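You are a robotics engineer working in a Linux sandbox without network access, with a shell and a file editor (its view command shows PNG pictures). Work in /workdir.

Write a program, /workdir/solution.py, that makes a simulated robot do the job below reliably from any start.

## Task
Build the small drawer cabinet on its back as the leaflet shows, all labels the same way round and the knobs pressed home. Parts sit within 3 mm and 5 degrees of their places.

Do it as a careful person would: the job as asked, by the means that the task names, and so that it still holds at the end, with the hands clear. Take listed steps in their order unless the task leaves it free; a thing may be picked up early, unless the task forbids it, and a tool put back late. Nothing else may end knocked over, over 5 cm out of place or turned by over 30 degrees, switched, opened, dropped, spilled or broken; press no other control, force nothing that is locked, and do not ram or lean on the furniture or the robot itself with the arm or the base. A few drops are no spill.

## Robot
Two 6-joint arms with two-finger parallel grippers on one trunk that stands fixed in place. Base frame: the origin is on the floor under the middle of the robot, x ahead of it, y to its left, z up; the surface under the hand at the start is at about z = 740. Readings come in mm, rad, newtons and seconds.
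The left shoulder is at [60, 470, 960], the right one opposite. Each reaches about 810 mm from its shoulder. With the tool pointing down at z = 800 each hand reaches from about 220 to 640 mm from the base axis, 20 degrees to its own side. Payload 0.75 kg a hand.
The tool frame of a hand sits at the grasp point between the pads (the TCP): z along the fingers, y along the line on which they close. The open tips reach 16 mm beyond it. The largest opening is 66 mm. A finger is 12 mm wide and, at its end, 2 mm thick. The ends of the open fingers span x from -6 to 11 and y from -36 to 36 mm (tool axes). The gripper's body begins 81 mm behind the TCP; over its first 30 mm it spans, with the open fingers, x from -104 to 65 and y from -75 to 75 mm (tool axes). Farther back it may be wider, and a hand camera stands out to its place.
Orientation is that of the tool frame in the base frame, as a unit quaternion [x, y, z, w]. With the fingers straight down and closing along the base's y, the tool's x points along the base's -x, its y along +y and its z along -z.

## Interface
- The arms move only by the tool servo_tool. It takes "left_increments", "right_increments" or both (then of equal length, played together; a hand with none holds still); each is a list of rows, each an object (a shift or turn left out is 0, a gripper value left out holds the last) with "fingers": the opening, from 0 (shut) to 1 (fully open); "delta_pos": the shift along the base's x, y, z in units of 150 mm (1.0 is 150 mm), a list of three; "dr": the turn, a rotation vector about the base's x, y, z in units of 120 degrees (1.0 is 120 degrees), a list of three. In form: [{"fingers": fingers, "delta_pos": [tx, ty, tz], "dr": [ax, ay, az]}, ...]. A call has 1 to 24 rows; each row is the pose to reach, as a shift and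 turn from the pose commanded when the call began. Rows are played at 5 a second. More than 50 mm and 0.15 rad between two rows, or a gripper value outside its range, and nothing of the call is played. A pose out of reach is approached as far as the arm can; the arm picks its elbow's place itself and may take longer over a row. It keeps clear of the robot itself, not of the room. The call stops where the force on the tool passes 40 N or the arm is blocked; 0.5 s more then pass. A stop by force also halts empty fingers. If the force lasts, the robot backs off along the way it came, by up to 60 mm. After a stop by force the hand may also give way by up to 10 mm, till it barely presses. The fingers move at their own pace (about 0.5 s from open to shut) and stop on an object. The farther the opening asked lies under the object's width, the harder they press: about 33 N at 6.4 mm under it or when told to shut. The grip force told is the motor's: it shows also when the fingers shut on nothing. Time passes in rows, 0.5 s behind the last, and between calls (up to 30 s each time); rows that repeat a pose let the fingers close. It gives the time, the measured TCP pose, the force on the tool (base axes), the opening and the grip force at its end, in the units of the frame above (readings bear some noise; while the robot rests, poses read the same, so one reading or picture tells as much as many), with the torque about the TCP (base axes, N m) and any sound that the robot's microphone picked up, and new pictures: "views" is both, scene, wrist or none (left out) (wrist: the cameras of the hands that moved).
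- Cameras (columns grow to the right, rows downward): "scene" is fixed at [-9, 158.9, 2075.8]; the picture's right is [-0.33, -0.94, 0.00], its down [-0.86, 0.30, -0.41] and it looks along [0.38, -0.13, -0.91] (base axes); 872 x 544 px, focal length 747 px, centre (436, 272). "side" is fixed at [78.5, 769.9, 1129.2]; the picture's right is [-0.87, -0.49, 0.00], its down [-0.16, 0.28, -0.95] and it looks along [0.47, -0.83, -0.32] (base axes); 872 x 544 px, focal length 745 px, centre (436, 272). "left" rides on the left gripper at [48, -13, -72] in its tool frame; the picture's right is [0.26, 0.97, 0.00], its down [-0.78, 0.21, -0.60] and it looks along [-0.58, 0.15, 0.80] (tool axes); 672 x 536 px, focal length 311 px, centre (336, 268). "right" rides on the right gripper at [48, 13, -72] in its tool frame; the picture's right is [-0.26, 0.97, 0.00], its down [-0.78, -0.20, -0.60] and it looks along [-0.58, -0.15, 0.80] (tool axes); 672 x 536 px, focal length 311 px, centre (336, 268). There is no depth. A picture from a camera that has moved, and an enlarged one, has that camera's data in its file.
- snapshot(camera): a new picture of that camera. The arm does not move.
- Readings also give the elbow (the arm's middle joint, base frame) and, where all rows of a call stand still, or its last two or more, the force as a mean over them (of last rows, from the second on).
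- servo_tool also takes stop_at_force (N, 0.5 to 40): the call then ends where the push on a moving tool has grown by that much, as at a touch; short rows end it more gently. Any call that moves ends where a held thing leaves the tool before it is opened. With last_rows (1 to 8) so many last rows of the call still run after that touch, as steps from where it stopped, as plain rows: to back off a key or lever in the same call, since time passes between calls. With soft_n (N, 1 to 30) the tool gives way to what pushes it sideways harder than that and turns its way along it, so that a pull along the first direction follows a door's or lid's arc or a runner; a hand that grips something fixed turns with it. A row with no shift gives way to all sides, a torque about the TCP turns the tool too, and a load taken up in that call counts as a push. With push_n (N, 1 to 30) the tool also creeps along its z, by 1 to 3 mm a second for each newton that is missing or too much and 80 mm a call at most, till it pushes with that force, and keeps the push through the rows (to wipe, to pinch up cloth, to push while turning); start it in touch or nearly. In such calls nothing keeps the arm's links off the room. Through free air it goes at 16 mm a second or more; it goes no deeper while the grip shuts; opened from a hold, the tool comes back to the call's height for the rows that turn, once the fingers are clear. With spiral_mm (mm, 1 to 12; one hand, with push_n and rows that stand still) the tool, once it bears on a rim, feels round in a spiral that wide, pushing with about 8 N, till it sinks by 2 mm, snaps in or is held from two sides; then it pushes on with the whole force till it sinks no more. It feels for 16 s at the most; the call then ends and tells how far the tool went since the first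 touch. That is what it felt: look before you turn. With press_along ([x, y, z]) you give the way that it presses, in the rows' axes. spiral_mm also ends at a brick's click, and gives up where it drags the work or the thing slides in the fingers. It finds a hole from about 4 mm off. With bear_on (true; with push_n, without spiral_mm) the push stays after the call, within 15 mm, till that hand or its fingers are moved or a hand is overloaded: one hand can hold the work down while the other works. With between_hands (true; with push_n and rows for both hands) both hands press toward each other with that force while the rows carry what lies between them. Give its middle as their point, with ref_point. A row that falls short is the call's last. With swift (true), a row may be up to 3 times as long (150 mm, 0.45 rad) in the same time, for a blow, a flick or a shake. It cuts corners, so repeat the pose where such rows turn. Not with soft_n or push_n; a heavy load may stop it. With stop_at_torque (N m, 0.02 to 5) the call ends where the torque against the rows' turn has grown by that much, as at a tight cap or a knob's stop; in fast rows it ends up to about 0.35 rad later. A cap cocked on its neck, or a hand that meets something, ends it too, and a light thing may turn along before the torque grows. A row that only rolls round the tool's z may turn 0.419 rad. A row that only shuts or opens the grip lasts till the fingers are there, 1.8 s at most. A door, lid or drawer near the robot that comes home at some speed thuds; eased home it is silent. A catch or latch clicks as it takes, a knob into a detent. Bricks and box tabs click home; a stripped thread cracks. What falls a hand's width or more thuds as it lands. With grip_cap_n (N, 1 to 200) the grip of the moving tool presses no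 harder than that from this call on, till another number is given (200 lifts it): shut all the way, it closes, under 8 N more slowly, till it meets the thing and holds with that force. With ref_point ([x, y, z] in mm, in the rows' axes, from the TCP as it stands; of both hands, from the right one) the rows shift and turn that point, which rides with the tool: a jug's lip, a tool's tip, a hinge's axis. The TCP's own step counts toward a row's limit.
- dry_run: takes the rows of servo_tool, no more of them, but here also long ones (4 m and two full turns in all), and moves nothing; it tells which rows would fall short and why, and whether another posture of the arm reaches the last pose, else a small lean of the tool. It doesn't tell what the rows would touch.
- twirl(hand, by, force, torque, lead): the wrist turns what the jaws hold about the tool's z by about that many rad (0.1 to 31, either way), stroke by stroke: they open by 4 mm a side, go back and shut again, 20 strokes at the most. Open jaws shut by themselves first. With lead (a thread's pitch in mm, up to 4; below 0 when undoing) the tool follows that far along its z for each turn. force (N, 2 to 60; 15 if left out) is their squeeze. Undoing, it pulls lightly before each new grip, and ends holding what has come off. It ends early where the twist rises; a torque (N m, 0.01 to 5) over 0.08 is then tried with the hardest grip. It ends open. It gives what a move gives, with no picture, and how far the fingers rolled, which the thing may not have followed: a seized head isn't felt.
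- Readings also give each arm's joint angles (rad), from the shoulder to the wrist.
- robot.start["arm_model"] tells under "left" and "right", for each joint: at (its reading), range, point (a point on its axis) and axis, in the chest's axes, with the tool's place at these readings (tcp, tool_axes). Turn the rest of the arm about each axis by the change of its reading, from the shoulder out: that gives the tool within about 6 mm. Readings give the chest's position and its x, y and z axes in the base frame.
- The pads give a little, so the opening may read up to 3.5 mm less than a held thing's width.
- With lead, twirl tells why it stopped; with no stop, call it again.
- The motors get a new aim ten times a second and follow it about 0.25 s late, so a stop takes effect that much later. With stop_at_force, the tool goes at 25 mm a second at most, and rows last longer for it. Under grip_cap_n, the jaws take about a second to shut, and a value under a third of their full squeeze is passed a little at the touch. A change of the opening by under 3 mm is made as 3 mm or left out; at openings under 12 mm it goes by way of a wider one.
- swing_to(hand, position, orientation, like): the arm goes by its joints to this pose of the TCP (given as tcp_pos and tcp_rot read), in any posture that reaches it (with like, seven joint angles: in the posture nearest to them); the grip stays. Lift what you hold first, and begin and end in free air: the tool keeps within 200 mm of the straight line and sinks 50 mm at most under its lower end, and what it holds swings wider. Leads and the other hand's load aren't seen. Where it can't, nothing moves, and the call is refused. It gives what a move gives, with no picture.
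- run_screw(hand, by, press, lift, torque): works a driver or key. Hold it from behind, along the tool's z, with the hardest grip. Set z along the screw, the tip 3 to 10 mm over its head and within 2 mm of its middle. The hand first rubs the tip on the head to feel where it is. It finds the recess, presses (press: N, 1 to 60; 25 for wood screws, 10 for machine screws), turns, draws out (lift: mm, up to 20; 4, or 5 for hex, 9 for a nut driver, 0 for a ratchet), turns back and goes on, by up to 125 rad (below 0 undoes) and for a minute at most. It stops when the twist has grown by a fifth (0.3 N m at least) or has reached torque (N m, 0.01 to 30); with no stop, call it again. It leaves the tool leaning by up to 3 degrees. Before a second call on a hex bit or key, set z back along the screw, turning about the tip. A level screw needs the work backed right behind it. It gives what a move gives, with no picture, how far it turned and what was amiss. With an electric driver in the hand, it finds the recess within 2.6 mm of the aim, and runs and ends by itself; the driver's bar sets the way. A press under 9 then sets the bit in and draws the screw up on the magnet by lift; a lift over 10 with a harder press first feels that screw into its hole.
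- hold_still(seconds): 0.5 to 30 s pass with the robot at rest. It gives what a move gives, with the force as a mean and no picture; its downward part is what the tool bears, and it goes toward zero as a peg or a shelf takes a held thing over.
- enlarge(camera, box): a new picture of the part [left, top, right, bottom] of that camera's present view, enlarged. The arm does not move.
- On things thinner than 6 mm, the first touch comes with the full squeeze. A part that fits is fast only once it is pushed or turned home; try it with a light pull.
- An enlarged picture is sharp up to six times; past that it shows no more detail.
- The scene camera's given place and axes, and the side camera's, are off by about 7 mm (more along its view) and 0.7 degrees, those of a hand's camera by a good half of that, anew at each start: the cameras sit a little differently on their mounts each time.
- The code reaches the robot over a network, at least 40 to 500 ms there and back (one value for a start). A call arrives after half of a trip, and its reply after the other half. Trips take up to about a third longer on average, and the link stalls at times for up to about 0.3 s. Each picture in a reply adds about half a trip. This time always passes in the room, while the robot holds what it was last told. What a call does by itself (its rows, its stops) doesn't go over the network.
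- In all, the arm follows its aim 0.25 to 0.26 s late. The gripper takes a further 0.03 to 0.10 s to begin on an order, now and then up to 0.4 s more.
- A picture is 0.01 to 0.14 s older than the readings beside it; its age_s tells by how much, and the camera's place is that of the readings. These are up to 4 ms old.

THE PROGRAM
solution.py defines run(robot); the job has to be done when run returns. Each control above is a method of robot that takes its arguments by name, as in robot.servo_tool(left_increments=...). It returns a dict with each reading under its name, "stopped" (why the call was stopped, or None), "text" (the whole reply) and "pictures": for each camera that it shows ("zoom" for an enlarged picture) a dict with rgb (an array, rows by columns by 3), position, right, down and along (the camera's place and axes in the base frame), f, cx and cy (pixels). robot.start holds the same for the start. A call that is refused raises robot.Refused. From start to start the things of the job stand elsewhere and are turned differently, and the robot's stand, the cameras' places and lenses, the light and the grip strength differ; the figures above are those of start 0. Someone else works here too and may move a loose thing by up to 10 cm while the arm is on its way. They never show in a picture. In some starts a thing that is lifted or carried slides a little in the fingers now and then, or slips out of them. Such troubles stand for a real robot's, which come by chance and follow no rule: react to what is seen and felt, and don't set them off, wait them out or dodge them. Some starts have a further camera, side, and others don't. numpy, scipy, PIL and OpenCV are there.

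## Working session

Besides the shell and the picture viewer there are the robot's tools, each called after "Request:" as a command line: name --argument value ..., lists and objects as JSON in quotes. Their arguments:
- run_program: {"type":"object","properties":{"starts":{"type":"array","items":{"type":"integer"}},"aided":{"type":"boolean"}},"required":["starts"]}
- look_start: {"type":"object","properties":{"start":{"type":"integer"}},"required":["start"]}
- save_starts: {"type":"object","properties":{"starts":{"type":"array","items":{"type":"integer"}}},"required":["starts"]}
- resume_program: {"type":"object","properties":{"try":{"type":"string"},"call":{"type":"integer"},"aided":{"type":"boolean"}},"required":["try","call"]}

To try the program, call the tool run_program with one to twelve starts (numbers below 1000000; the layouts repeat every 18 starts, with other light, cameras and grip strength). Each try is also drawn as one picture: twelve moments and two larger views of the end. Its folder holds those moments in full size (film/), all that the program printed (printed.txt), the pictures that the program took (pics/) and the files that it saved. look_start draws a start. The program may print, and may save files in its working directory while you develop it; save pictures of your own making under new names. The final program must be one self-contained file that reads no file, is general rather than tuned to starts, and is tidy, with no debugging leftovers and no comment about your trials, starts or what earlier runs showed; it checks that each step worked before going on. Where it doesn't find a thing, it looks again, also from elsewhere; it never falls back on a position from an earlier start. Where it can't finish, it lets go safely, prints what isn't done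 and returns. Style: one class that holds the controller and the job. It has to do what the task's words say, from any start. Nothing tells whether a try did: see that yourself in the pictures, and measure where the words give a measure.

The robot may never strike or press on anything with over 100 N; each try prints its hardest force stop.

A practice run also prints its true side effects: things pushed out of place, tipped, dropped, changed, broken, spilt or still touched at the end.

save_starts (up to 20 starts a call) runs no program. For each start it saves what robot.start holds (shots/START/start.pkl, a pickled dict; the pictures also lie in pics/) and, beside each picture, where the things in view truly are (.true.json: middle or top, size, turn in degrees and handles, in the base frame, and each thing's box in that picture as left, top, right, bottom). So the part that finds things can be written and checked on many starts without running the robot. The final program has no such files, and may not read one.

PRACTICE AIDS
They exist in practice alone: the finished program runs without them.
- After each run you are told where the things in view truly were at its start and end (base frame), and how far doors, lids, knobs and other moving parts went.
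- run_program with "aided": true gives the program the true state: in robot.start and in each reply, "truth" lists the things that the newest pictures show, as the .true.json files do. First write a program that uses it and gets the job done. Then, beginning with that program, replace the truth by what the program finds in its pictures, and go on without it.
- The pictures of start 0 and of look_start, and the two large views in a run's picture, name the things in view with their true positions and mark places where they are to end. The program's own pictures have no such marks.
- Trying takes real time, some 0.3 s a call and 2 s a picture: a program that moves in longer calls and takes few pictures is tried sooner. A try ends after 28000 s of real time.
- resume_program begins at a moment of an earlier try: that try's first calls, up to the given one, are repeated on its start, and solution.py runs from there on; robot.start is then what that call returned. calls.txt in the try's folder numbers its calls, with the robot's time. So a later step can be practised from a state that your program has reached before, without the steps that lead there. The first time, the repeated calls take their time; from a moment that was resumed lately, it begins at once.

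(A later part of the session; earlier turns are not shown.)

```bash
cd /workdir && cat p/e_find.py
```

```text
    # ------------------------------------------------------------------------ calibration

    def search_board(self, view):
        """Poses at which the board may lie in this view, best first."""
        pairs = [((x, s * 92, 12), (x, s * 107, 12)) for x in range(-80, 81, 16) for s in (-1, 1)]
        for y, s in zip(*grid(range(-80, 81, 20), (-1, 1))):
            pairs += [((s * 106, y, 12), (s * 119, y, 12)), ((s * 84, y, 12), (s * GROOVE_X, y, 12))]
        pairs, images = np.array(pairs, float), [self.brightness(view, 2.5)]
        x, y, angle = grid(range(250, 680, 8), range(-280, 220, 8), range(0, 180, 6))
        found = self.peaks(lambda poses: self.contrast([view], images, poses, pairs),
                           flat(x, y, TABLE, angle), freedom(6, 0.04, 8), 4)
        return [T for T, _ in found]

    @staticmethod
    def weights(information):
        spread = 0.25 * np.linalg.inv(information) + np.diag(freedom(0.3, 0.0012) ** 2)
        return np.linalg.inv(np.linalg.cholesky(spread))

    def sight_fingertips(self, arm, views):
        """Measures the camera's pose against the open fingers, the only things that stay dark in all views."""
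        view = self.node(arm.mount, lens=arm.lens, rgb=views[0].rgb, screens=np.zeros((0, 4, 4)),
                         smooth=np.percentile([v.smooth for v in views], 80, axis=0).astype(np.float32))
        tips = self.node(np.eye(4), shape=FINGERTIPS)
        information = self.fit([view], [tips], [(view, freedom(4, 0.008, 8))], WIDE)
        if tips.match > 0.6:
            arm.tips_sighting = Record(seen=view.local, weights=self.weights(information))
            if self.solve_calibration() is None:
                arm.tips_sighting = None

    def sight_board(self, arm, view, guesses, rounds):
        """Measures the camera's pose against the board, as one more fact for the calibration."""
        best, kept = None, self.board.local
        for T in guesses:
            self.board.local = T
            camera = view.local
            information = self.fit([view], [self.board], [(view, freedom(8, 0.03))], rounds)
            if self.board.match > 0.6 and self.board.shown > 150 and (best is None or self.board.match > best[0]):
                best = self.board.match, T, inv(T) @ view.local, information
            view.local = camera
        self.board.local = kept
        if best is None:
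            return False
        _, T, seen, information = best
        if not self.sightings:
            self.board.local = flat(*at(T)[:2], TABLE, heading(T[:3, 0]))
        elif T[:3, 0] @ kept[:3, 0] < 0:
            seen = turn(Z, 180) @ seen
        self.sightings.append(Record(arm=arm, told=view.told, seen=seen, weights=self.weights(information)))
        if self.solve_calibration() is None:
            self.sightings.pop()
            return False
        return True

    def solve_calibration(self):
        """Finds each arm's joint offsets, camera mount and base, and the board, from all sightings."""
        sigma = np.tile(np.r_[OFFSET_SPREAD, freedom(2.5, 0.005, 5), freedom(2, 0.004, 3, 0.006)], 2)
        board = self.board.local

        def unpack(x, arm):
            offsets, mount, base = (x[3:] * sigma).reshape(2, 3, 6)[int(arm is self.right)]
            about = pose(place=arm.shoulder)
            return offsets, arm.told_mount @ twist(mount), about @ twist(base) @ inv(about)

        def misfit(x):
            out = [x[3:]]
            for arm in self.arms:
                own = [s for s in self.sightings if s.arm is arm]
                if own:
                    offsets, mount, base = unpack(x, arm)
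                    cameras = base @ self.forward(arm, np.array([s.told for s in own]) + offsets) @ mount
                    seen = board @ flat(x[0], x[1], 0, x[2]) @ np.array([s.seen for s in own])
                    out += [s.weights @ e for s, e in zip(own, untwist(inv(seen) @ cameras))]
                    if arm.tips_sighting:
                        out.append(arm.tips_sighting.weights @ untwist(inv(arm.tips_sighting.seen) @ mount))
            return np.concatenate(out)

        x = least_squares(misfit, np.zeros(39), max_nfev=30).x
        if abs(misfit(x)).max() > 6:
            return None
        self.board.local = board @ flat(x[0], x[1], 0, x[2])
        for arm in self.arms:
            told, aim = arm.q - arm.offsets, arm.aim - arm.offsets
            arm.offsets, arm.mount, arm.base = unpack(x, arm)
            arm.q, arm.aim = told + arm.offsets, aim + arm.offsets
            arm.tool.local = self.tool_at(arm, arm.q)
        return misfit(x)

    def calibrate(self):
        """The arms are degrees off their readings: each looks at the board from many postures."""
        self.board = self.add_thing("board", BOARD, flat(450, -40, TABLE, 0))
        for arm in self.arms:
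            self.park(self.other(arm))
            tried, seen = [], 0
            while seen < 8 and len(tried) < 16:
                points = apply(self.board.local @ shift(z=1), BOARD.points[::8])
                if tried:
                    def cost(qs, cameras):
                        return -3 * norm((qs[:, None] - np.array(tried)) * (2, 1.5, 1, 1, 1, 0.5)).min(1)
                    view = self.look(arm, points, elevations=(45, 60, 75, 88), distances=(220, 270, 330),
                                     cost=cost, share=0.6)
                else:
                    view = self.look(arm, points, elevations=(65, 75), distances=(330,), share=0.6)
                tried.append(arm.q)
                if view and (seen and self.sight_board(arm, view, [self.board.local], WIDE)
                             or self.sight_board(arm, view, self.search_board(view), WIDE)):
                    seen += 1
                    self.album.append(view)
            if seen < 4:
                raise Setback(f"the {arm.name} camera does not find the board")
            self.sight_fingertips(arm, [view for view in self.album if view.arm is arm])
        for view in self.album:
            q = view.told + view.arm.offsets
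            view.local = self.tool_at(view.arm, q) @ view.arm.mount
            view.screens[:len(view.screens) // 2] = grown(np.delete(self.arm_boxes(view.arm, q, FULL_OPENING), -4, 0), 1.0)
        for arm in self.arms:
            self.learn_table_colour(arm, [view for view in self.album if view.arm is arm])

    # ------------------------------------------------------------------------ finding things

    def look_round(self, arm, spots, views, extent=(90, 90, 50)):
        """Adds views of these patches of the table, each from a place not used yet."""
        self.park(self.other(arm))
        for x, y in spots:
            centre = np.array([x, y, TABLE + extent[2]])

            def cost(qs, cameras):
                near = sum(np.maximum(1 - norm(at(cameras) - at(view.local)) / 130, 0) for view in views)
                ways = (at(cameras) - centre) / norm(at(cameras) - centre)[:, None]
                return 0.3 * abs(qs - arm.q).sum(1) + 3 * near - 2 * ways[:, 2]
            patch = centre + np.transpose(grid((-1, 0, 1), (-1, 0, 1), 0)) * extent
            view = self.look(arm, patch, elevations=(50, 62, 75, 88), distances=(260, 310), cost=cost, share=0.65)
            views += [view] if view else []
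        return views

    def find_rack(self, views):
        """Finds the rack by the bright top edges of its panels, and tells the panels apart by their marks."""
        pairs = [((x, y, 98), (x, y + s * 11, 98)) for x, y, s in zip(*grid(range(-80, 81, 20), RACK_SLOTS, (-1, 1)))]
        pairs += [((s * 83, y, 98), (s * 103, y, 98)) for y in RACK_SLOTS for s in (-1, 1)] * 2
        pairs, images = np.array(pairs, float), [self.brightness(view, 2.0) for view in views]
        x, y, angle = grid(range(330, 620, 12), range(80, 420, 5), range(-40, 41, 4))
        found = self.peaks(lambda poses: self.contrast(views, images, poses, pairs),
                           flat(x, y, TABLE, angle), freedom(4, 0.03, 4, 0.001), 3)
        images, wanted = [self.brightness(view, 0.3) for view in views], [SIDE] * 2 + [PLAIN] * 3 + [SLOTTED, UPRIGHT]
        for T, _ in found:
            rack = self.node(T)
            slots = [self.node(shift(y=y, z=RACK_FLOOR), rack, shape=PLAIN) for y in RACK_SLOTS]
            self.fit(views, slots, [(rack, freedom(8, 0.02, 3, 0.005))] + [(v, freedom(1, 0.003)) for v in views[1:]])
            table = []
            for slot in slots:
                options = {}
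                for shape, angle in (PLAIN, 0), (SLOTTED, 0), (UPRIGHT, 0), (SIDE, 0), (SIDE, 180):
                    panel = self.node(self.world(slot) @ turn(Z, angle), shape=shape)
                    self.fit(views, [panel], [(panel, np.array([3, 0.7, 0.7, 0.01, 0.002, 0.005]))],
                             hiding=self.things + [s for s in slots if s is not slot])
                    panel.score = 2 * panel.match + self.contrast(views, images, panel.local[None], shape.marks)[0]
                    options.setdefault(shape.kind, []).append(panel)
                table.append([max(options[shape.kind], key=lambda p: p.score) for shape in wanted])
            rows, columns = linear_sum_assignment([[-panel.score for panel in row] for row in table])
            panels = [table[r][c] for r, c in zip(rows, columns)]
            if min(panel.match for panel in panels) > 0.6:
                self.rack = self.add_thing("rack", RACK, rack.local)
                for panel in panels:
                    self.add_thing(panel.shape.kind, panel.shape, panel.local)
                return True
        return False

    def learn_table_colour(self, arm, views):
        """Round the board, the table is the least red of what the camera sees."""
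        around = apply(self.board.local, BOARD.points[:200] * (1.12, 1.12, 0))
        hues = np.concatenate([self.lookup(view, self.hues(view), np.eye(4)[None], around)[0]
                               [~hidden(at(view.local), around, view.screens)] for view in views])
        hues = hues[np.isfinite(hues).all(1) & hues.any(1)]
        arm.table_hue = np.median(hues[hues[:, 0] < np.percentile(hues[:, 0], 15) + 0.1], 0)

    @staticmethod
    def rim_pairs(half_x, half_y, inset, outset):
        """Pairs of points just inside and outside the edges of a level rectangle."""
        pairs = []
        for (along, a), (across, b) in ((X, half_x), (Y, half_y)), ((Y, half_y), (X, half_x)):
            for k, s in zip(*grid(np.linspace(-a, a, 4 * int(a ** 0.35) + 3)[1::2], (-1, 1))):
                pairs.append((k * along + s * max(b - inset, 0) * across, k * along + s * (b + outset) * across))
        return np.array(pairs)

    def try_drawer(self, shape, T, views, paint, table, others):
        """Fits a drawer to the views from this pose on, and scores how well its edges and colours agree."""
        trial = self.node(T, shape=shape, score=0.0)
        self.fit(views, [trial], [(trial, freedom(4, 0.04))], hiding=others)
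        hits = shown = 0
        for view, painted, bare in zip(views, paint, table):
            own = self.node(trial.local, shape=shape)
            self.fit([view], [own], [(own, freedom(1.5, 0.005))], FINE, others)
            hits, shown = hits + own.match * own.shown, shown + own.shown
            for points, image in (shape.painted, 2 * painted - 1), (shape.bare, -painted - bare):
                seen = ~hidden(at(view.local), apply(own.local, points), own.local @ shape.solid)
                trial.score += 2 * np.nansum(self.lookup(view, image, own.local[None], points)[0, seen])
        trial.match, trial.shown, trial.score = hits / max(shown, 1), shown, trial.score + hits - 0.55 * shown
        return trial

    def find_drawer(self, shape, colour, views, area):
        """Finds the face of the coloured front that is on top, then the way of lying that agrees best."""
        a, others = shape.size[0] / 2, self.things
        veiled = [t for t in others if t.shape.kind in ("drawer", "rack")]
        paint, table = (self.tinted(views, name, veiled) for name in (colour, "table"))
        xs, ys, found = np.arange(area[0], area[1], 5.0), np.arange(area[2], area[3], 5.0), []
        for half_x, half_y, height, faces in [
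                (a, 23.5, 88, [shift(z=88)]),
                (a, 3, 47, [shift(0, s * 23.5, 85) @ turn(X, -90 * s) for s in (-1, 1)]),
                (3, 23.5, 2 * a, [shift(s * a, 0, 85) @ turn(Y, 90 * s) for s in (-1, 1)])]:
            faces = [face @ turn(Z, angle) for face in faces for angle in (0, 180)]
            z, x, y = grid(TABLE + height + np.array([0, TRAY_TOP]), xs, ys)
            votes = self.share(views, paint, np.c_[x, y, z])
            for leaflet in self.loose("leaflet"):
                behind, aside, _ = apply(inv(leaflet.local), np.c_[x, y, z]).T
                votes[(behind > -15) & (abs(aside) < 260)] = 0
            votes = cv2.blur(votes.reshape(-1, len(ys)), (5, 5))
            poses = shift(x, y, z)[np.argsort(-votes, None)[:800], None] @ turn(Z, np.arange(0, 180, 10))
            pairs = self.rim_pairs(half_x, half_y, 5, 9)
            peaks = self.peaks(lambda some: self.contrast(views, paint, some, pairs), poses.reshape(-1, 4, 4),
                               freedom(7, 0.06, 4), 3)
            found += [(score, T, faces) for T, score in peaks]
        top = max(score for score, _, _ in found)
        trials = [(self.try_drawer(shape, T @ inv(face), views, paint, table, others), face, faces)
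                  for score, T, faces in sorted(found, key=lambda f: -f[0])[:4] for face in faces if score >= 0.6 * top]
        if not trials:
            return None
        best, face, faces = max(trials, key=lambda t: t[0].score)
        best, second, *_ = sorted((self.try_drawer(shape, best.local @ face @ inv(f), views, paint, table, others)
                                   for f in faces), key=lambda t: -t.score)
        best.lead = best.score - second.score
        return best

    def find_tray(self, views):
        images = self.tinted(views, "tray", self.things, 2.0)
        pairs = self.rim_pairs(150, 125, 8, 10) + TRAY_TOP * Z
        x, y, angle = grid(range(360, 620, 10), range(-440, -200, 10), range(-15, 16, 5))
        (T, _), = self.peaks(lambda poses: self.contrast(views, images, poses, pairs), flat(x, y, TABLE, angle),
                             freedom(6, 0.03, 0.01, 1e-5), 1)
        tray = self.node(T, shape=TRAY)
        self.fit(views, [tray], [(tray, freedom(5, 0.02, 0.5, 0.001))])
        return tray

    def find_leaflet(self, views):
        images = self.tinted(views, "paper", self.things, 2.0)
        pairs = [((0, y, 8), (0, y, -10)) for y in range(-200, 201, 25)]
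        pairs += [((0, s * 202, z), (0, s * 222, z)) for z in range(10, 200, 20) for s in (-1, 1)]
        pairs = apply(turn(Y, 30), np.reshape(pairs, (-1, 3)))
        x, y, angle = grid(range(520, 800, 8), range(-160, 200, 10), range(-24, 25, 4))
        (T, _), = self.peaks(lambda poses: self.contrast(views, images, poses, pairs.reshape(-1, 2, 3)),
                             flat(x, y, TABLE, angle), freedom(6, 0.03, 0.01, 1e-5), 1)
        leaflet = self.node(T @ turn(Y, 30), shape=LEAFLET)
        self.fit(views, [leaflet], [(leaflet, freedom(4, 0.01))])
        return leaflet

    def find_table_edge(self, views):
        """The x of the table's front edge."""
        xs, ys = np.arange(130.0, 400, 4), np.arange(-300.0, 300, 20)
        images = self.tinted(views, "table", self.things)
        shares = self.share(views, images, np.transpose(grid(xs, ys, TABLE))).reshape(len(xs), -1).mean(1)
        return xs[np.convolve(shares, np.repeat([1, -1], 5), "valid").argmax() + 5] - 2

    def floor(self, places):
        """The height of what a thing would rest on at these places."""
        on_tray = (abs(apply(inv(self.tray.local), places)[:, :2]) < TRAY.size[:2] / 2).all(1)
        return TABLE + TRAY_TOP * on_tray

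    def paleness(self, view, knob=None):
        """An image in which bare wood stands out from the table and the tray; known things but this knob are veiled."""
        hues = self.hues(view) - view.arm.table_hue
        covers = [self.world(t, view) @ t.shape.hull for t in self.things if t.shape is not TRAY and t is not knob]
        return self.veiled(view, hues[..., 2] + 2 * np.minimum(hues[..., 0], 0.3), np.concatenate([view.screens] + covers))

    def knob_likeness(self, view, image, centre):
        """A function that tells for poses near this place how well a knob's outline agrees with the image, or None."""
        across, eye = np.transpose(grid(np.arange(-21, 22, 1.2), np.arange(-21, 22, 1.2))), at(view.local)
        across = across[norm(across) < 21]
        points = centre + across @ np.linalg.svd((centre - eye)[None])[2][1:]
        values = self.lookup(view, image, np.eye(4)[None], points)[0]
        shown = np.isfinite(values)
        if shown[norm(across) < 12].mean() < 0.9 or shown.mean() < 0.65:
            return None
        rays, values = points[shown] - eye, values[shown] - values[shown].mean()
        low, high, radius = KNOB_SLICES.T.astype(np.float32)[..., None, None]

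        def likeness(poses):
            x, y, z = np.moveaxis(apply(inv(poses), eye), -1, 0).astype(np.float32)
            a, b, c = np.moveaxis(rays @ poses[:, :3, :3], -1, 0).astype(np.float32)
            level = a * a + b * b + 1e-3
            nearest = z - c * (x * a + y * b) / level
            beyond = np.maximum(np.maximum(low - nearest, nearest - high), 0)
            away = np.sqrt((x * b - y * a) ** 2 / level + beyond ** 2 * (level / (c * c + 1e-3)))
            mask = np.clip((radius - away)[4 * int(poses[0, 2, 2] > 0.99):].max(0) / 1.2 + 0.5, 0, 1)
            return mask @ values / (norm(mask - mask.mean(1, keepdims=True)) * np.hypot(norm(values), 2.5) + 1e-6)
        return likeness

    def fit_knob(self, views, images, place, standing):
        """A knob's pose near this place, from the view that shows it best from above, and its likeness in up to three."""
        rest = shift(z=TRAY_TOP - 6) if standing else shift(z=self.floor(place[None])[0] - TABLE) @ KNOB_LYING
        centre = np.r_[place[:2], TABLE + apply(rest, 16 * Z)[0, 2]]
        ways, fits = np.array([at(view.local) - centre for view in views]), []
        x, y, angle = grid(range(-6, 7, 3), range(-6, 7, 3), [0] if standing else range(0, 360, 30))
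        for k in np.argsort(norm(ways) ** 4 / ways[:, 2] ** 3):
            likeness = len(fits) < 3 and self.knob_likeness(views[k], images[k], centre)
            if likeness:
                guesses = fits[0][0] @ shift(x, y)[angle == 0] if fits else flat(place[0] + x, place[1] + y, TABLE, angle)
                fits.append(self.peaks(lambda poses: likeness(poses @ rest), guesses,
                                       freedom(2, 0 if standing else 0.2, 0, 0), 1 if standing or fits else 2, count=40)[0])
        if not fits:
            return np.eye(4), 0.0
        return fits[0][0] @ rest, sum(score for _, score in fits) / (len(fits) + 0.1 * (len(views) > len(fits) == 1))

    def find_standing_knobs(self, views):
        images = [self.paleness(view) for view in views]
        found = [self.fit_knob(views, images, hole, True) for hole in apply(self.tray.local, TRAY_HOLES)]
        return [T for T, likeness in found if likeness > 0.5]

    def find_lying_knobs(self, views, area):
        """Poses at which knobs seem to lie, likeliest first."""
        images = [self.paleness(view) for view in views]
        places = np.transpose(grid(np.arange(area[0], area[1], 4.0), np.arange(area[2], area[3], 4.0), TABLE + 12))
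        ways, votes, shown = apply(turn(Z, np.arange(0, 360, 45)), X)[:, 0], 0, 0
        for view, image in zip(views, images):
            values = np.vstack([self.lookup(view, image, pose(place=some), np.vstack([3 * ways[::2], 21 * ways]))
                                for some in np.array_split(places, len(places) // 30000 + 1)])
            rise = values[:, :4].min(1) - np.sort(np.nan_to_num(values[:, 4:], nan=0), 1)[:, -3]
            votes, shown = votes + np.clip(np.nan_to_num(rise), 0, 0.6), shown + np.isfinite(rise)
        votes, found = votes / (shown + 0.7), []
        while len(found) < 8 and votes.max() > 0.15:
            place = places[votes.argmax()]
            found.append(self.fit_knob(views, images, place, False))
            votes[norm(places[:, :2] - place[:2]) < 28] = 0
        return [T for T, likeness in sorted(found, key=lambda f: -f[1]) if likeness > 0.55]
```

```bash
cd /workdir && cat p/f_hand.py
```

```text
    # ------------------------------------------------------------------------ taking hold

    def access(self, arm, thing, grips, poses=None, gone=()):
        """For each grip, the arm's ease and the hand's room in taking the thing up, where it is or at these poses."""
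        tools = grips.cant @ grips.poses
        starts = (self.world(thing) if poses is None else poses[:, None]) @ tools
        back, others = shift(z=-APPROACH), self.obstacles(skip=[thing, *gone])
        qs = self.angles(arm, np.array([starts, starts @ back, shift(z=0 if thing is self.board else 40) @ starts]))
        ease, hand = self.ease(arm, qs).min(0), self.hand_boxes(grips.opening)
        own = np.minimum(gap(tools[:, None] @ (PALM if thing is self.board else hand), thing.shape.solid),
                         gap((tools @ back)[:, None] @ self.hand_boxes(FULL_OPENING), thing.shape.hull) - 2)
        room = np.where(ease > 0, own, 0)
        for boxes_of in (lambda some: self.arm_boxes(arm, qs[0][some], grips.opening),
                         lambda some: (starts[some] @ shift(z=-25))[:, None] @ hand,
                         lambda some: grown(self.arm_boxes(arm, qs[1][some], FULL_OPENING), 2)):
            some = room > 1.5
            if some.any():
                room[some] = np.minimum(room[some], gap(boxes_of(some), others, 8.0))
        return np.where(room > 1.5, ease, -1), room

    def plan_grip(self, arm, thing, grips, ways, costs=0.0):
        """The best grip for taking the thing through one of these lists of poses, or None."""
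        ease, room = self.access(arm, thing, grips)
        usable, others = np.nonzero(ease > 0)[0], self.obstacles(skip=[thing])
        if not len(usable) or not len(ways):
            return None

        def postures(ways, grip_poses):
            tools = ways @ grip_poses
            return self.angles(arm, np.concatenate([tools, tools[..., -1:, :, :] @ shift(z=-RETREAT)], -3))
        ways = np.asarray(ways)
        ease = np.minimum(ease[usable], np.transpose([self.ease(arm, postures(ways, T)).min(-1) for T in grips.poses[usable]]))
        merit = (np.where(ease > 0, 2 * np.minimum(ease, 0.6) + 0.3 * ease, -np.inf) - np.reshape(costs, (-1, 1))
                 + 0.1 * room[usable] - grips.cost[usable])
        best = Record(merit=-np.inf)
        for batch in np.array_split(np.argsort(-merit, None), merit.size // 40 + 1)[:150]:
            w, g = np.unravel_index(batch, merit.shape)
            if merit[w[0], g[0]] <= best.merit:
                break
            qs = postures(ways[w], grips.poses[usable[g], None]).reshape(-1, 6)
            room = gap(self.arm_boxes(arm, qs, grips.opening), others, 8.0).reshape(len(w), -1).min(1)
            values = np.where(room > 1.5, merit[w, g] + 0.1 * (room - 8), -np.inf)
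            k = values.argmax()
            if values[k] > best.merit:
                best = Record(**vars(grips), arm=arm, thing=thing, pose=grips.poses[usable[g[k]]], way=w[k],
                              merit=values[k], ease=ease[w[k], g[k]])
        return best if best.merit > -np.inf else None

    @staticmethod
    def best_of(plans):
        return max((plan for plan in plans if plan), key=lambda plan: plan.merit, default=None)

    def refit(self, view, thing):
        """Corrects a loose thing's pose from a near view. Tells whether it is there."""
        before = thing.local
        if thing.shape is KNOB:
            thing.local, thing.match = self.fit_knob([view], [self.paleness(view, thing)], apply(before, 12 * Z)[0],
                                                     before[2, 2] > 0.99)
        else:
            for rounds, mm in (NEAR, 3), (WIDE, 6):
                thing.local = before
                self.fit([view], [thing], [(thing, freedom(mm, mm / 300, 2, 0.005))], rounds)
                if thing.match >= 0.75:
                    break
        if thing.match < 0.6:
            thing.local = before
        return thing.match >= 0.6

    def take(self, grip):
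        arm, thing = grip.arm, grip.thing
        arm.fingers = FULL_OPENING
        self.travel(arm, self.angles(arm, self.world(thing) @ grip.cant @ grip.pose @ shift(z=-APPROACH)))
        if not self.refit(self.shoot(arm), thing):
            raise Setback(f"the {thing.name} is not where it was")
        T = self.world(thing) @ grip.cant @ grip.pose
        near = T @ shift(z=-grip.near)
        self.glide(arm, near, fingers=grip.opening)
        self.settle(arm, near, tolerance=grip.tolerance)
        self.glide(arm, shift(z=-grip.sink) @ T, stride=4, free=False)
        if norm(at(arm.tool.local) - at(T)) > 4 + grip.sink:
            raise Setback(f"the fingers do not get round the {thing.name}")
        miss = twist(untwist(inv(arm.tool.local) @ T) * (1, 0, 1, 0, 1, 0))
        arm.grip = grip
        self.set_fingers(arm, 0)
        if not self.grips_it(arm):
            raise Setback(f"the fingers missed the {thing.name}")
        arm.held, thing.parent, thing.local = thing, arm.tool, miss @ inv(grip.pose)

    @staticmethod
    def grips_it(arm):
        return max(arm.grip.width - 4.5, 1.5) < arm.opening < arm.grip.width + 3

    def carry(self, arm, *poses, **options):
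        """Moves the held thing along straight lines through these poses."""
        return self.glide(arm, *(T @ inv(arm.held.local) for T in poses), **options)

    def displace(self, arm, vector, **options):
        """Shifts the tool by this much, or as far as the arm reaches."""
        poses = pose(place=np.linspace(0, vector, 9)) @ arm.tool.local
        ease = self.ease(arm, self.angles(arm, poses))
        reached = np.cumprod(ease > min(ease[0] - 0.02, -0.1)).sum()
        self.glide(arm, poses[reached - 1], **options)

    def lift(self, arm, height, **options):
        self.displace(arm, height * Z, **options)

    def draw_back(self, arm, **options):
        self.displace(arm, -RETREAT * arm.tool.local[:3, 2], **options)

    def let_go(self, arm, parent=None):
        self.attach(arm.held, parent)
        arm.held = None
        self.set_fingers(arm, arm.grip.opening - 1)
        self.draw_back(arm)

    def bring(self, arm, T):
        """Carries the held thing through free air to this pose, arriving from above."""
        goals = self.angles(arm, shift(z=np.array([15, 8, 0])) @ T @ inv(arm.held.local))
        self.travel(arm, next((q for q in goals if self.ease(arm, q) > 0), goals[-1]))
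        self.carry(arm, T, stride=3)

    # ------------------------------------------------------------------------ measuring at the cabinet

    def cabinet(self):
        return [t for t in self.things if self.rides_on(t, self.board) and t.shape is not KNOB]

    def find_cabinet(self, view):
        """Corrects the board's pose from a view, as that hand's camera has it."""
        before = self.board.local
        for rounds, mm in (NEAR, 3), (WIDE, 10):
            self.board.local = before
            self.fit([view], self.cabinet(), [(self.board, freedom(mm, mm / 300, 1, 0.002))], rounds)
            if sum(t.shown * (t.match - 0.6) for t in self.cabinet()) >= 0:
                return
        self.board.local = before
        raise Setback("the cabinet is not where it was")

    def views_of(self, arm, points, count, **options):
        """Views of these points from directions that differ, each placed against the cabinet, and their close-ups."""
        centre, views, close_ups = points.mean(0), [], []

        def cost(qs, cameras):
            ways = (at(cameras) - centre) / norm(at(cameras) - centre)[:, None]
            alike = [ways @ (at(v.local) - centre) / norm(at(v.local) - centre) for v in views]
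            return 0.2 * abs(qs - arm.q).sum(1) + 6 * np.max(alike + [np.full(len(qs), 0.6)], 0)
        for _ in range(count):
            view = self.look(arm, points, azimuths=range(0, 360, 20), cost=cost, **options)
            if view:
                views.append(view)
                close_ups.append(self.shoot(arm, points))
                self.attach(close_ups[-1], view)
                self.fit([view], self.cabinet(), [(view, freedom(3, 0.008))])
        return views, close_ups

    def fit_held(self, views, thing):
        """Corrects the held thing's pose in the fingers, where it may have slid."""
        before, trials = thing.local, []
        for rounds, free in (NEAR, freedom(2, 0.012)), (WIDE, np.array([6, 1, 6, 0.015, 0.08, 0.015])):
            thing.local = before
            self.fit(views, [thing], [(thing, free)], rounds)
            trials.append((thing.match, thing.local))
            if thing.match > 0.85:
                break
        thing.match, thing.local = max(trials, key=lambda trial: trial[0])

    def watch(self, arm, place, way):
        """Measures the held part against the cabinet, and tells the frame that its way counts from."""
        thing, view = arm.held, self.shoot(arm)
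        self.find_cabinet(view)
        if thing.shape is KNOB:
            return self.watch_knob(arm, view, self.named(place.drawer))
        if thing.shape.kind == "drawer":
            self.fit_held([view], thing)
        else:
            self.watch_panel(arm, view, self.board.local @ way.home @ shift(z=9 if thing.shape is SIDE else 89))
        return self.board.local

    def watch_panel(self, arm, view, target):
        """A hand's own camera sees a thin part edge on, so the other hand's camera helps."""
        thing = arm.held
        rim = np.array([(x, y, 0) for x in np.linspace(-1, 1, 7) for y in (-1, 1)]) * (thing.shape.size / 2 + 1.5)
        points = np.concatenate([apply(self.world(thing), np.concatenate([rim, rim + Z * 40])), apply(target, rim)])
        views, close_ups = self.views_of(self.other(arm), points, 2, elevations=(20, 30, 40, 50),
                                         distances=(200, 240, 290), share=0.4)
        self.fit_held(views or [view], thing)
        self.fit(views + close_ups, [thing] + self.cabinet(),
                 [(thing, freedom(2, 0.008))] + [(v, freedom(1, 0.003)) for v in views], FINE)

    def watch_knob(self, arm, view, drawer):
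        """Close-ups from both hands' cameras, each placed against the drawer's label and hole, tell where the peg is."""
        knob, front = arm.held, self.node(np.eye(4), drawer, shape=FRONT)
        own = self.shoot(arm, np.vstack([apply(self.world(front), FRONT.points), corners(KNOB, self.world(knob))]))
        self.fit([view, own], [drawer, front], [(drawer, freedom(1.5, 0.005, 1.5, 0.003))], WIDE)
        points = np.vstack([apply(self.world(knob), CUBE * (7, 7, 4) + 4 * Z), apply(self.world(front), FRONT.points[::12] + Z)])
        _, close_ups = self.views_of(self.other(arm), points, 2, elevations=(25, 35, 45), distances=(150, 190, 240), share=0.6)
        for close_up in close_ups:
            self.fit([close_up], [drawer, front], [(close_up, freedom(1.5, 0.004))], WIDE)
        self.fit([own] + close_ups, [knob], [(knob, freedom(2, 0.04))], WIDE)
        self.fit([own] + close_ups, [knob, front], [(node, freedom(1, 0.003)) for node in [drawer] + close_ups]
                 + [(knob, freedom(1, 0.02))])
        return self.world(drawer) @ inv(drawer.home)

    def misplacement(self, views, thing):
        """Measures a part in the cabinet, and tells how far its corners are from its place."""
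        thing.local = thing.home
        self.fit(views, [thing], [(thing, np.array([1.5, 1, 3, 0.004, 0.02, 0.006]))])
        if thing.match < 0.5:
            return np.inf
        return norm(corners(thing.shape, thing.local) - corners(thing.shape, thing.home))[1::2].max()

    def inspect(self, arm, thing):
        """Tells whether a part that was let go sits in its place. In doubt it looks from two more sides."""
        arm.fingers = FULL_OPENING
        self.lift(arm, 40)
        view = self.shoot(arm)
        self.fit([view], [t for t in self.cabinet() if t is not thing], [(view, freedom(3, 0.008))])
        if self.misplacement([view], thing) > 2.5:
            thing.local = thing.home
            top = corners(thing.shape, self.world(thing), (1, 1, 1.05))[1::2]
            views, close_ups = self.views_of(arm, top, 2, elevations=(35, 45, 55), distances=(200, 250), share=0.7)
            if self.misplacement(views + close_ups, thing) > 3.5:
                return False
        thing.local = thing.home if thing.shape.kind != "drawer" else thing.local
        return True

    # ------------------------------------------------------------------------ fitting parts in

    def lower_onto(self, arm, T):
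        """Comes down the last bit through free air, exactly over this pose."""
        T = shift(z=-6) @ T
        self.carry(arm, T, stride=3)
        self.settle(arm, T @ inv(arm.held.local), height=3)

    def lead_in(self, arm, place, way, board):
        """Leads the held part in, corner first. Tells whether it went down all the way."""
        thing, poses, corner = arm.held, board @ way.poses, way.corner
        forces = place.steps[:, 5:] * (*np.sign(corner[:2]), -1) @ (board @ way.home)[:3, :3].T
        aims = self.loaded(arm, poses @ inv(thing.local), apply(poses, corner)[:, 0], forces)
        self.lower_onto(arm, poses[0])
        for T, aim in zip(poses[1:], aims[1:]):
            self.glide(arm, aim, stride=4 if norm(at(T) - at(self.world(thing))) > 30 else 2, free=False)
            if (apply(self.world(thing), corner) - apply(T, corner))[0, 2] > 6:
                return False
        miss = at(self.world(thing)) - at(poses[-1])
        return miss[2] < 4.5 and norm(miss[:2]) < 7

    def latch_in(self, arm, way, board):
        """Swings the held panel into its housings and lowers it. Tells whether it went down all the way."""
        poses = board @ way.poses
        self.lower_onto(arm, poses[0])
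        for stage, stride in (poses[1:2], 3), (poses[2:5], 2), (poses[5:-1], 0.5), (poses[-1:], 4):
            self.carry(arm, *stage, stride=stride, free=False)
            if (at(self.world(arm.held)) - at(stage[-1]))[2] > 5:
                return False
        return True

    def insert(self, arm, place, way):
        """Puts the held part into its place, measuring anew for each try."""
        thing, self.snapped = arm.held, False
        for attempt in range(6):
            self.bring(arm, self.board.local @ way.poses[0])
            measured = self.watch(arm, place, way)
            board = measured @ shift(*self.random.normal(size=2) * 0.4 * max(attempt - 1, 0))
            self.lift(arm, 8, stride=3)
            if self.latch_in(arm, way, board) if "panel" in thing.name else self.lead_in(arm, place, way, board):
                break
            self.lift(arm, (at(board @ way.poses[0]) - at(self.world(thing)))[2], stride=4, free=False)
        else:
            raise Setback(f"the {thing.name} does not go in")
        self.let_go(arm, self.board)
        thing.local = thing.home = inv(self.board.local) @ measured @ way.home
        if not (self.press_home if thing.shape is KNOB else self.inspect)(arm, thing):
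            self.attach(thing, None)
            raise Setback(f"the {thing.name} does not sit in its place")

    def push(self, arm, point, force, T):
        """With the tool at this pose, presses down on the point with this force."""
        self.glide(arm, self.loaded(arm, T, point, -force * Z), stride=2 if force < 3 else 3, free=False)

    def poise(self, arm, point):
        """Brings the shut fingertips over the point, posed so that pressing bends the wrist least. Tells that pose."""
        way, lean, roll = grid(range(0, 360, 30), (0, 5, 10, 15, 22, 30, 40), range(0, 360, 20))
        tools = flat(*point, way) @ turn(Y, lean) @ turn(Z, roll) @ turn(X, 180) @ shift(-2.5, 0, -TIP)
        qs = self.angles(arm, shift(z=np.array([[3], [25]])) @ tools)
        bend = abs(self.angles(arm, self.loaded(arm, tools, point, -5 * Z)) - self.angles(arm, tools)).sum(1)
        ease = self.ease(arm, qs).min(0)
        costs = np.where(ease > 0, lean / 50 + 5 * bend + 0.05 * abs(qs[0] - arm.q).sum(1) - 2 * np.minimum(ease, 0.3), np.inf)
        T, arm.fingers = tools[costs.argmin()], 0
        self.travel(arm, qs[1, costs.argmin()])
        self.glide(arm, shift(z=9) @ T, stride=3)
        self.settle(arm, shift(z=9) @ T, TIP * Z[None], height=2.5)
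        return T

    def press_home(self, arm, knob):
        """Presses ever harder on the knob's head until it snaps in. Tells whether it sits in its hole."""
        for _ in range(3):
            point = apply(self.world(knob), 24 * Z)[0]
            T = self.poise(arm, point)
            try:
                for force in 2, 8, 13, 18, 22, 26, 30, 34:
                    self.push(arm, point, force, T)
                    if self.snapped or norm(at(T) - at(arm.tool.local)) > 7:
                        break
            except Setback as setback:
                print(f"In pressing a knob, {setback}.")
            self.glide(arm, shift(z=12) @ arm.tool.local, stride=5, free=False)
            self.lift(arm, 30)
            if self.snapped or not self.inspect(arm, knob):
                return self.snapped
        print("A knob sits in its hole, but was not heard to snap in.")
        return True
```

```bash
cd /workdir && cat p/g_job.py p/z_run.py
```

```text
    # ------------------------------------------------------------------------ the survey

    def survey(self):
        """Finds everything on the table. What was not looked at stays out of bounds."""
        rack_views, views = [], []
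        for y in 230, 160, 300, 230:
            self.look_round(self.left, [(470, y)] * 3, rack_views, (100, 150, 90))
            if self.find_rack(rack_views[-4:]):
                break
        else:
            raise Setback("the rack of panels is not to be found")
        self.look_round(self.right, TRAY_SIDE, views)
        for spots in [(600, -150), (600, -50), (600, 50)], [(680, -100), (680, 0), (680, 100)], []:
            leaflet = self.find_leaflet(self.album + rack_views + views)
            if leaflet.match > 0.7 and leaflet.shown > 300:
                self.add_thing("leaflet", LEAFLET, leaflet.local)
                self.unexplored = self.unexplored[:1]
                break
            self.look_round(self.right, spots, views)
        self.find_drawers(views)
        tray = self.find_tray(self.album + views)
        if tray.match < 0.6:
            raise Setback("the tray is not to be found")
        self.tray = self.add_thing("tray", TRAY, tray.local)
        self.table_edge = self.find_table_edge(self.album + views)
        self.find_knobs(views)
        self.unexplored, self.album = boxes((at(self.rack.local)[0] + 130, 1000, 200, 900, TABLE, TABLE + 125)), []

    def loose(self, *kinds):
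        return [t for t in self.things if t.shape.kind in kinds and t.parent is None]

    def forget(self, things):
        self.things = [t for t in self.things if not any(t is gone for gone in things)]

    def find_drawers(self, views):
        """Finds the drawers that are not in the cabinet, adding views where these leave doubt."""
        self.forget(self.loose("drawer"))
        for colour, shape, _, _ in sorted(DRAWERS, key=lambda row: ("blue", "red", "green", "yellow", "wide").index(row[0])):
            if self.named(colour + " drawer"):
                continue
            for spots in (), WHOLE_TABLE[:3], WHOLE_TABLE[3:], None:
                trial = self.find_drawer(shape, colour, views, LOOSE_AREA)
                if trial and trial.match > 0.75 and trial.score > 150 and trial.lead > 30:
                    self.add_thing(colour + " drawer", shape, trial.local)
                    break
                if spots is None:
                    print(f"The {colour} drawer is not to be found.")
                    break
                self.look_round(self.right, ([apply(trial.local, 44 * Z)[0, :2]] * 2 if trial else []) + list(spots), views)

    def find_knobs(self, views):
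        """Finds the knobs that are not in the cabinet. One that seems to lie about gets a look from near."""
        self.forget(self.loose("knob"))
        for T in self.find_standing_knobs(views):
            self.add_thing("knob", KNOB, T)
        missing = len(HOLES) - sum(t.shape is KNOB for t in self.things)
        for T in self.find_lying_knobs(views, LOOSE_AREA)[:missing + 3] if missing > 0 else []:
            view = self.look(self.right, corners(KNOB, T, 1.5) + 8 * Z, elevations=(65, 75, 88),
                             distances=(170, 210, 260), cost=lambda qs, cameras: 0.01 * norm(at(cameras) - at(T) - 150 * Z))
            knob = self.node(T, shape=KNOB)
            if view and self.refit(view, knob) and knob.match > 0.72:
                self.add_thing("knob", KNOB, knob.local)
                missing -= 1
                if not missing:
                    break

    def survey_loose(self):
        """Looks anew for the drawers and knobs, which may have been moved."""
        kept, self.unexplored = self.unexplored, boxes((180, 1000, -900, 900, TABLE, TABLE + 125))
        try:
            views = self.look_round(self.right, TRAY_SIDE, [])
            self.find_drawers(views)
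            self.find_knobs(views)
        finally:
            self.unexplored = kept

    # ------------------------------------------------------------------------ making room

    def free_spots(self, thing, rests, reserved):
        """Poses in which the thing can rest on the table or on the tray, clear of everything else."""
        x, y, angle = grid(np.arange(self.table_edge + 25, 660, 20), np.arange(-555, 0, 15), range(0, 360, 30))
        poses = (flat(x, y, self.floor(np.c_[x, y, 0 * x]), angle)[:, None] @ rests).reshape(-1, 4, 4)
        hulls = poses @ thing.shape.hull
        rims, bearing = apply(grown(hulls, 8), CUBE), apply(grown(hulls, 12), CUBE * 0.6)
        level = (self.floor(bearing.reshape(-1, 3)).reshape(-1, 8) > TABLE).all(1)
        level |= gap(hulls[:, None], self.tray.local @ TRAY.hull) > 15
        others = np.concatenate([ROBOT_BODY, WALL, self.obstacles(skip=[thing, self.tray])[len(self.room):], reserved])
        room = gap(hulls[:, None], others)
        usable = level & (room > (22 if np.ptp(rims[0, :, 2]) > 80 else 10)) & (rims[..., 0].min(1) > self.table_edge + 5)
        return poses[usable], (norm(at(poses)[:, :2] - (430, -300)) / 400 - room / 60)[usable]

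    def set_down(self, arm, T):
        self.bring(arm, shift(z=10) @ T)
        self.carry(arm, shift(z=-0.5) @ T, stride=2, free=False)
        thing = arm.held
        self.let_go(arm)
        thing.local = T

    def resting_ways(self, thing):
        """Ways for a drawer or knob to rest, best first, each with the grips that take it on from there."""
        if thing.shape is KNOB:
            return [(KNOB_LYING, LYING_KNOB_GRIPS)]
        place = next(cell for cell in CELLS if cell.name == thing.name)
        tools = self.site @ np.array([way.poses for way in place.ways])[:, None] @ place.grips.poses[:, None]
        fitting = self.ease(self.right, self.angles(self.right, tools)).min(-1).max(0) > 0.25
        front, wall, *_ = drawer_carrying_grips(thing.shape)
        on_side = shift(z=23.5) @ turn(X, 90) @ shift(z=-44)
        on_end = shift(z=thing.shape.size[0] / 2) @ turn(Y, np.array([90, -90])) @ shift(z=-44)
        slanted = [chosen(grips, abs(grips.poses[:, 2, 2] + 0.7) < 0.1) for grips in (wall, front)]
        return [(np.eye(4), chosen(place.grips, fitting & (place.grips.cost < 0.25))), (on_side, slanted[0]),
                (on_end, slanted[1]), (on_side, chosen(wall, wall.cost < 0.15))]

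    def plan_laying(self, thing, reserved=np.zeros((0, 4, 4))):
        """A grip for moving a drawer or knob to a free spot from which it can be taken on to its place, or None."""
        families = KNOB_CARRYING_GRIPS if thing.shape is KNOB else drawer_carrying_grips(thing.shape)
        options = [(arm, grips) for arm in self.arms for grips in families if self.access(arm, thing, grips)[0].max() > 0]
        for rests, next_grips in self.resting_ways(thing) if options else []:
            spots, costs = self.free_spots(thing, rests, reserved)
            if not len(spots) or not len(next_grips.poses):
                continue
            ease, room = np.concatenate([self.access(self.right, thing, next_grips, some, self.loose("drawer"))
                                         for some in np.array_split(spots, len(spots) // 300 + 1)], 1)
            prospect = np.where(ease > 0.15, 2 * np.minimum(ease, 0.6) + 0.1 * room - next_grips.cost, -np.inf).max(1)
            good = prospect > -np.inf
            spots, costs = spots[good], (costs - prospect + 0.3 * self.random.random(len(costs)))[good]
            ways = shift(z=np.array([25, 0])) @ spots[:, None]
            plan = self.best_of(self.plan_grip(arm, thing, grips, ways, costs) for arm, grips in options)
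            if plan:
                plan.spot = spots[plan.way]
                return plan
        return None

    def lay_anew(self, plan):
        self.take(plan)
        self.lift(plan.arm, 40)
        if plan.thing.shape is not KNOB:
            self.fit_held([self.shoot(plan.arm)], plan.thing)
        self.set_down(plan.arm, plan.spot)

    def fixtures(self):
        return np.concatenate([ROBOT_BODY] + [t.local @ t.shape.hull for t in self.loose("rack", "tray", "leaflet")])

    def drag_way(self, site):
        """Poses along which the board slides to the site without meeting anything fixed, or None."""
        start = self.board.local @ turn(Z, 180 * (site[:3, 0] @ self.board.local[:3, 0] < 0))
        needed = min(gap(start @ BOARD.hull[None], self.fixtures())[0] - 1, 8)
        for attempt in range(300):
            via = between(start, site, self.random.uniform(0.2, 0.8))
            via = via @ flat(*self.random.normal(size=2) * min(attempt, 60), 0, self.random.normal() * min(attempt / 3, 25))
            way = np.concatenate([between(start, via, np.arange(6) / 6), between(via, site, np.arange(7) / 6)])
            if gap(way[:, None] @ BOARD.hull, self.fixtures()).min() >= needed and at(way)[:, 0].min() > self.table_edge + 55:
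                return way @ inv(start) @ self.board.local
        return None

    def choose_site(self):
        """Where on the table the left arm reaches all of the carcass best, and the right arm all the cells."""
        x, y, angle = grid(range(310, 460, 12), range(-130, 80, 12), range(0, 360, 10))
        sites = np.concatenate([self.board.local @ turn(Z, np.array([0, 180])), flat(x, y, TABLE, angle)])
        overhang = self.table_edge - corners(BOARD, sites)[..., 0].min(1)
        usable = (gap(sites[:, None] @ BOARD.hull, self.fixtures()) > 14) & (overhang < 45) & (at(sites)[:, 0] > self.table_edge + 65)
        sites, merits = sites[usable], []
        for arm, places in (self.left, CARCASS), (self.right, CELLS):
            for place in places:
                some, start = place.grips.few, 1
                if arm is self.left:
                    gone = self.loose("side") if place.shape is not SIDE else ()
                    start = np.max([self.access(arm, t, place.grips, gone=gone)[0][some] for t in self.candidates(place)], 0)
                tools = np.array([way.poses[[0, 5, -2]] for way in place.ways])[:, None] @ place.grips.poses[some, None]
                ease = np.minimum(start, [self.ease(arm, self.angles(arm, site @ tools)).min(-1) for site in sites])
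                merits.append((2 * np.minimum(ease, 0.6) + 3 * np.minimum(ease, 0.1) - place.grips.cost[some]).max((1, 2)))
        turned = abs(wrap(heading(sites[:, :3, 0]) - heading(self.board.local[:3, 0]), 180))
        merit = (np.min(merits, 0) + np.mean(merits, 0) - turned / 300 - np.maximum(overhang[usable], 0) / 150
                 + 0.15 * sites[:, 0, 1])
        return next((site for site in sites[np.argsort(-merit)[:40]] if self.drag_way(site) is not None), self.board.local)

    def locate_board(self):
        points = apply(self.board.local @ shift(z=1 if len(self.cabinet()) == 1 else 90), BOARD.points[::8])
        for arm in self.right, self.left, self.right:
            view = self.look(arm, points, elevations=(60, 75, 88), distances=(260, 320), share=0.6,
                             cost=lambda qs, cameras: 0.3 * abs(qs - arm.q).sum(1) + self.random.random(len(qs)))
            last = flat(*at(self.board.local)[:2], TABLE, heading(self.board.local[:3, 0]))
            for T in [last] + self.search_board(view) if view else []:
                self.board.local = T @ turn(Z, 180 * (T[:3, 0] @ last[:3, 0] < 0))
                try:
                    return self.find_cabinet(view)
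                except Setback:
                    self.board.local = last
        raise Setback("the board is not to be found")

    def drag_board(self, way):
        """Pinches the board's rim beside a groove and slides it along the way, or as much of it as one grip allows."""
        for count in 13, 9, 6, 4:
            plan = self.best_of(self.plan_grip(arm, self.board, BOARD_GRIPS, [way[:count]]) for arm in self.arms)
            if plan:
                break
        else:
            raise Setback("no way to take hold of the board")
        arm = plan.arm
        self.take(plan)
        height = shift(z=at(self.world(self.board))[2] - TABLE)
        self.carry(arm, *height @ way[1:count], stride=4, free=False)
        for _ in range(2):
            lag = (at(way[count - 1]) - at(self.world(self.board))) * (1, 1, 0)
            self.glide(arm, pose(place=np.clip(lag, -15, 15)) @ self.tool_at(arm, arm.aim), stride=3, free=False)
        self.glide(arm, arm.tool.local, free=False)
        self.let_go(arm)
        arm.fingers = FULL_OPENING
        self.locate_board()

    def place_board(self):
        """Takes one step toward having the board at its site. Tells whether it is there."""
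        if self.site is None:
            self.site = self.choose_site()
        if self.site[:3, 0] @ self.board.local[:3, 0] < 0:
            self.board.local = self.board.local @ turn(Z, 180)
        there = norm(corners(BOARD, self.site) - corners(BOARD, self.board.local)).max() < 13
        way = self.board.local[None] if there else self.drag_way(self.site)
        if way is None:
            self.site = None
            raise Setback("no way to slide the board")
        swept = (way[:, None] @ BOARD.hull)[:, 0]
        in_the_way = [t for t in self.loose("drawer", "knob") if not (t.shape is KNOB and t.local[2, 2] > 0.99)
                      and gap(t.local @ t.shape.hull[None], swept)[0] < (3 if there else 10)]
        plan = next(filter(None, (self.plan_laying(thing, swept) for thing in in_the_way)), None)
        if plan:
            self.lay_anew(plan)
        elif not there:
            self.drag_board(way)
            if in_the_way:
                self.survey_loose()
        return there and not plan

    # ------------------------------------------------------------------------ the job

    def candidates(self, place):
        return [t for t in self.loose(place.shape.kind) if t.name == place.name]

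    def plan_mounting(self, place):
        ways = self.board.local @ np.array([way.poses for way in place.ways])
        plans = []
        for thing in self.candidates(place):
            grips = LYING_KNOB_GRIPS if thing.shape is KNOB and thing.local[2, 2] < 0.99 else place.grips
            if grips is not LYING_KNOB_GRIPS or gap(thing.local @ KNOB.hull[None], self.tray.local @ TRAY.hull)[0] > 3 or at(thing.local)[2] > TABLE + TRAY_TOP:
                plans += [self.plan_grip(arm, thing, grips, ways, place.costs) for arm in self.arms]
        plan = self.best_of(plans)
        if plan:
            plan.place = place
        return plan

    def mount_one(self, places):
        """Takes one step toward filling these places. Tells whether all are filled."""
        places = [place for place in places if not any(place is done for done in self.done)]
        if not places:
            return True
        plan = next((arm.grip for arm in self.arms if arm.held), None)
        if plan is None:
            # A panel with little choice gets the first pick from the rack; a drawer that is easy makes room.
            plans = [plan for plan in map(self.plan_mounting, places[:1] if places[0].shape is KNOB else places) if plan]
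            plan = (max if places[0].shape.kind == "drawer" else min)(plans, key=lambda plan: plan.merit, default=None)
            if (plan is None or plan.ease < 0.2) and places[0].shape.kind in ("drawer", "knob"):
                things = [thing for place in places for thing in self.candidates(place) if thing.moves < 4]
                detour = next(filter(None, map(self.plan_laying, sorted(things, key=lambda t: t.moves))), None)
                if detour:
                    detour.thing.moves += 1
                    self.lay_anew(detour)
                    return False
            if plan is None:
                raise Setback(f"no {places[0].name} can be taken up")
            self.take(plan)
            self.lift(plan.arm, 60)
        self.insert(plan.arm, plan.place, plan.place.ways[plan.way])
        self.done.append(plan.place)
        return False

    def recover(self):
        """Gets the hands into free air, and looks anew at whatever may have moved."""
        for arm in self.arms:
            if not arm.in_step:
                self.resync(arm)
            if arm.held and not (self.grips_it(arm) and hasattr(arm.grip, "place")):
                self.let_go(arm)
            elif arm.held:
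                self.lift(arm, 100, stride=4, free=False)
            elif self.clearance(arm, arm.q[None])[0] < 20:
                self.set_fingers(arm, max(arm.opening, arm.grip.opening if arm.grip else 0))
                self.draw_back(arm, free=False)
            arm.fingers = 0 if arm.held else FULL_OPENING
        if not any(arm.held for arm in self.arms):
            self.locate_board()
            self.survey_loose()

    def persist(self, step, *arguments):
        """Repeats a step until it tells that it is through; after a setback it looks again and goes on."""
        setbacks, troubled = 0, False
        for _ in range(40):
            try:
                if troubled:
                    self.recover()
                troubled = False
                if step(*arguments):
                    return
            except Setback as setback:
                print(f"Setback: {setback}.")
                setbacks, troubled = setbacks + 1, True
                if setbacks > 5:
                    raise
        raise Setback("the work does not get on")

    def build(self):
        try:
            self.calibrate()
            self.survey()
            self.persist(self.place_board)
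            for places in CARCASS[:2], CARCASS[2:4], CARCASS[4:5], CARCASS[5:6], CARCASS[6:], CELLS, HOLES:
                self.persist(self.mount_one, places)
        except Setback as setback:
            print(f"Stopped: {setback}.")
        for arm in self.arms:
            self.park(arm)

def run(robot):
    CabinetBuilder(robot).build()
```

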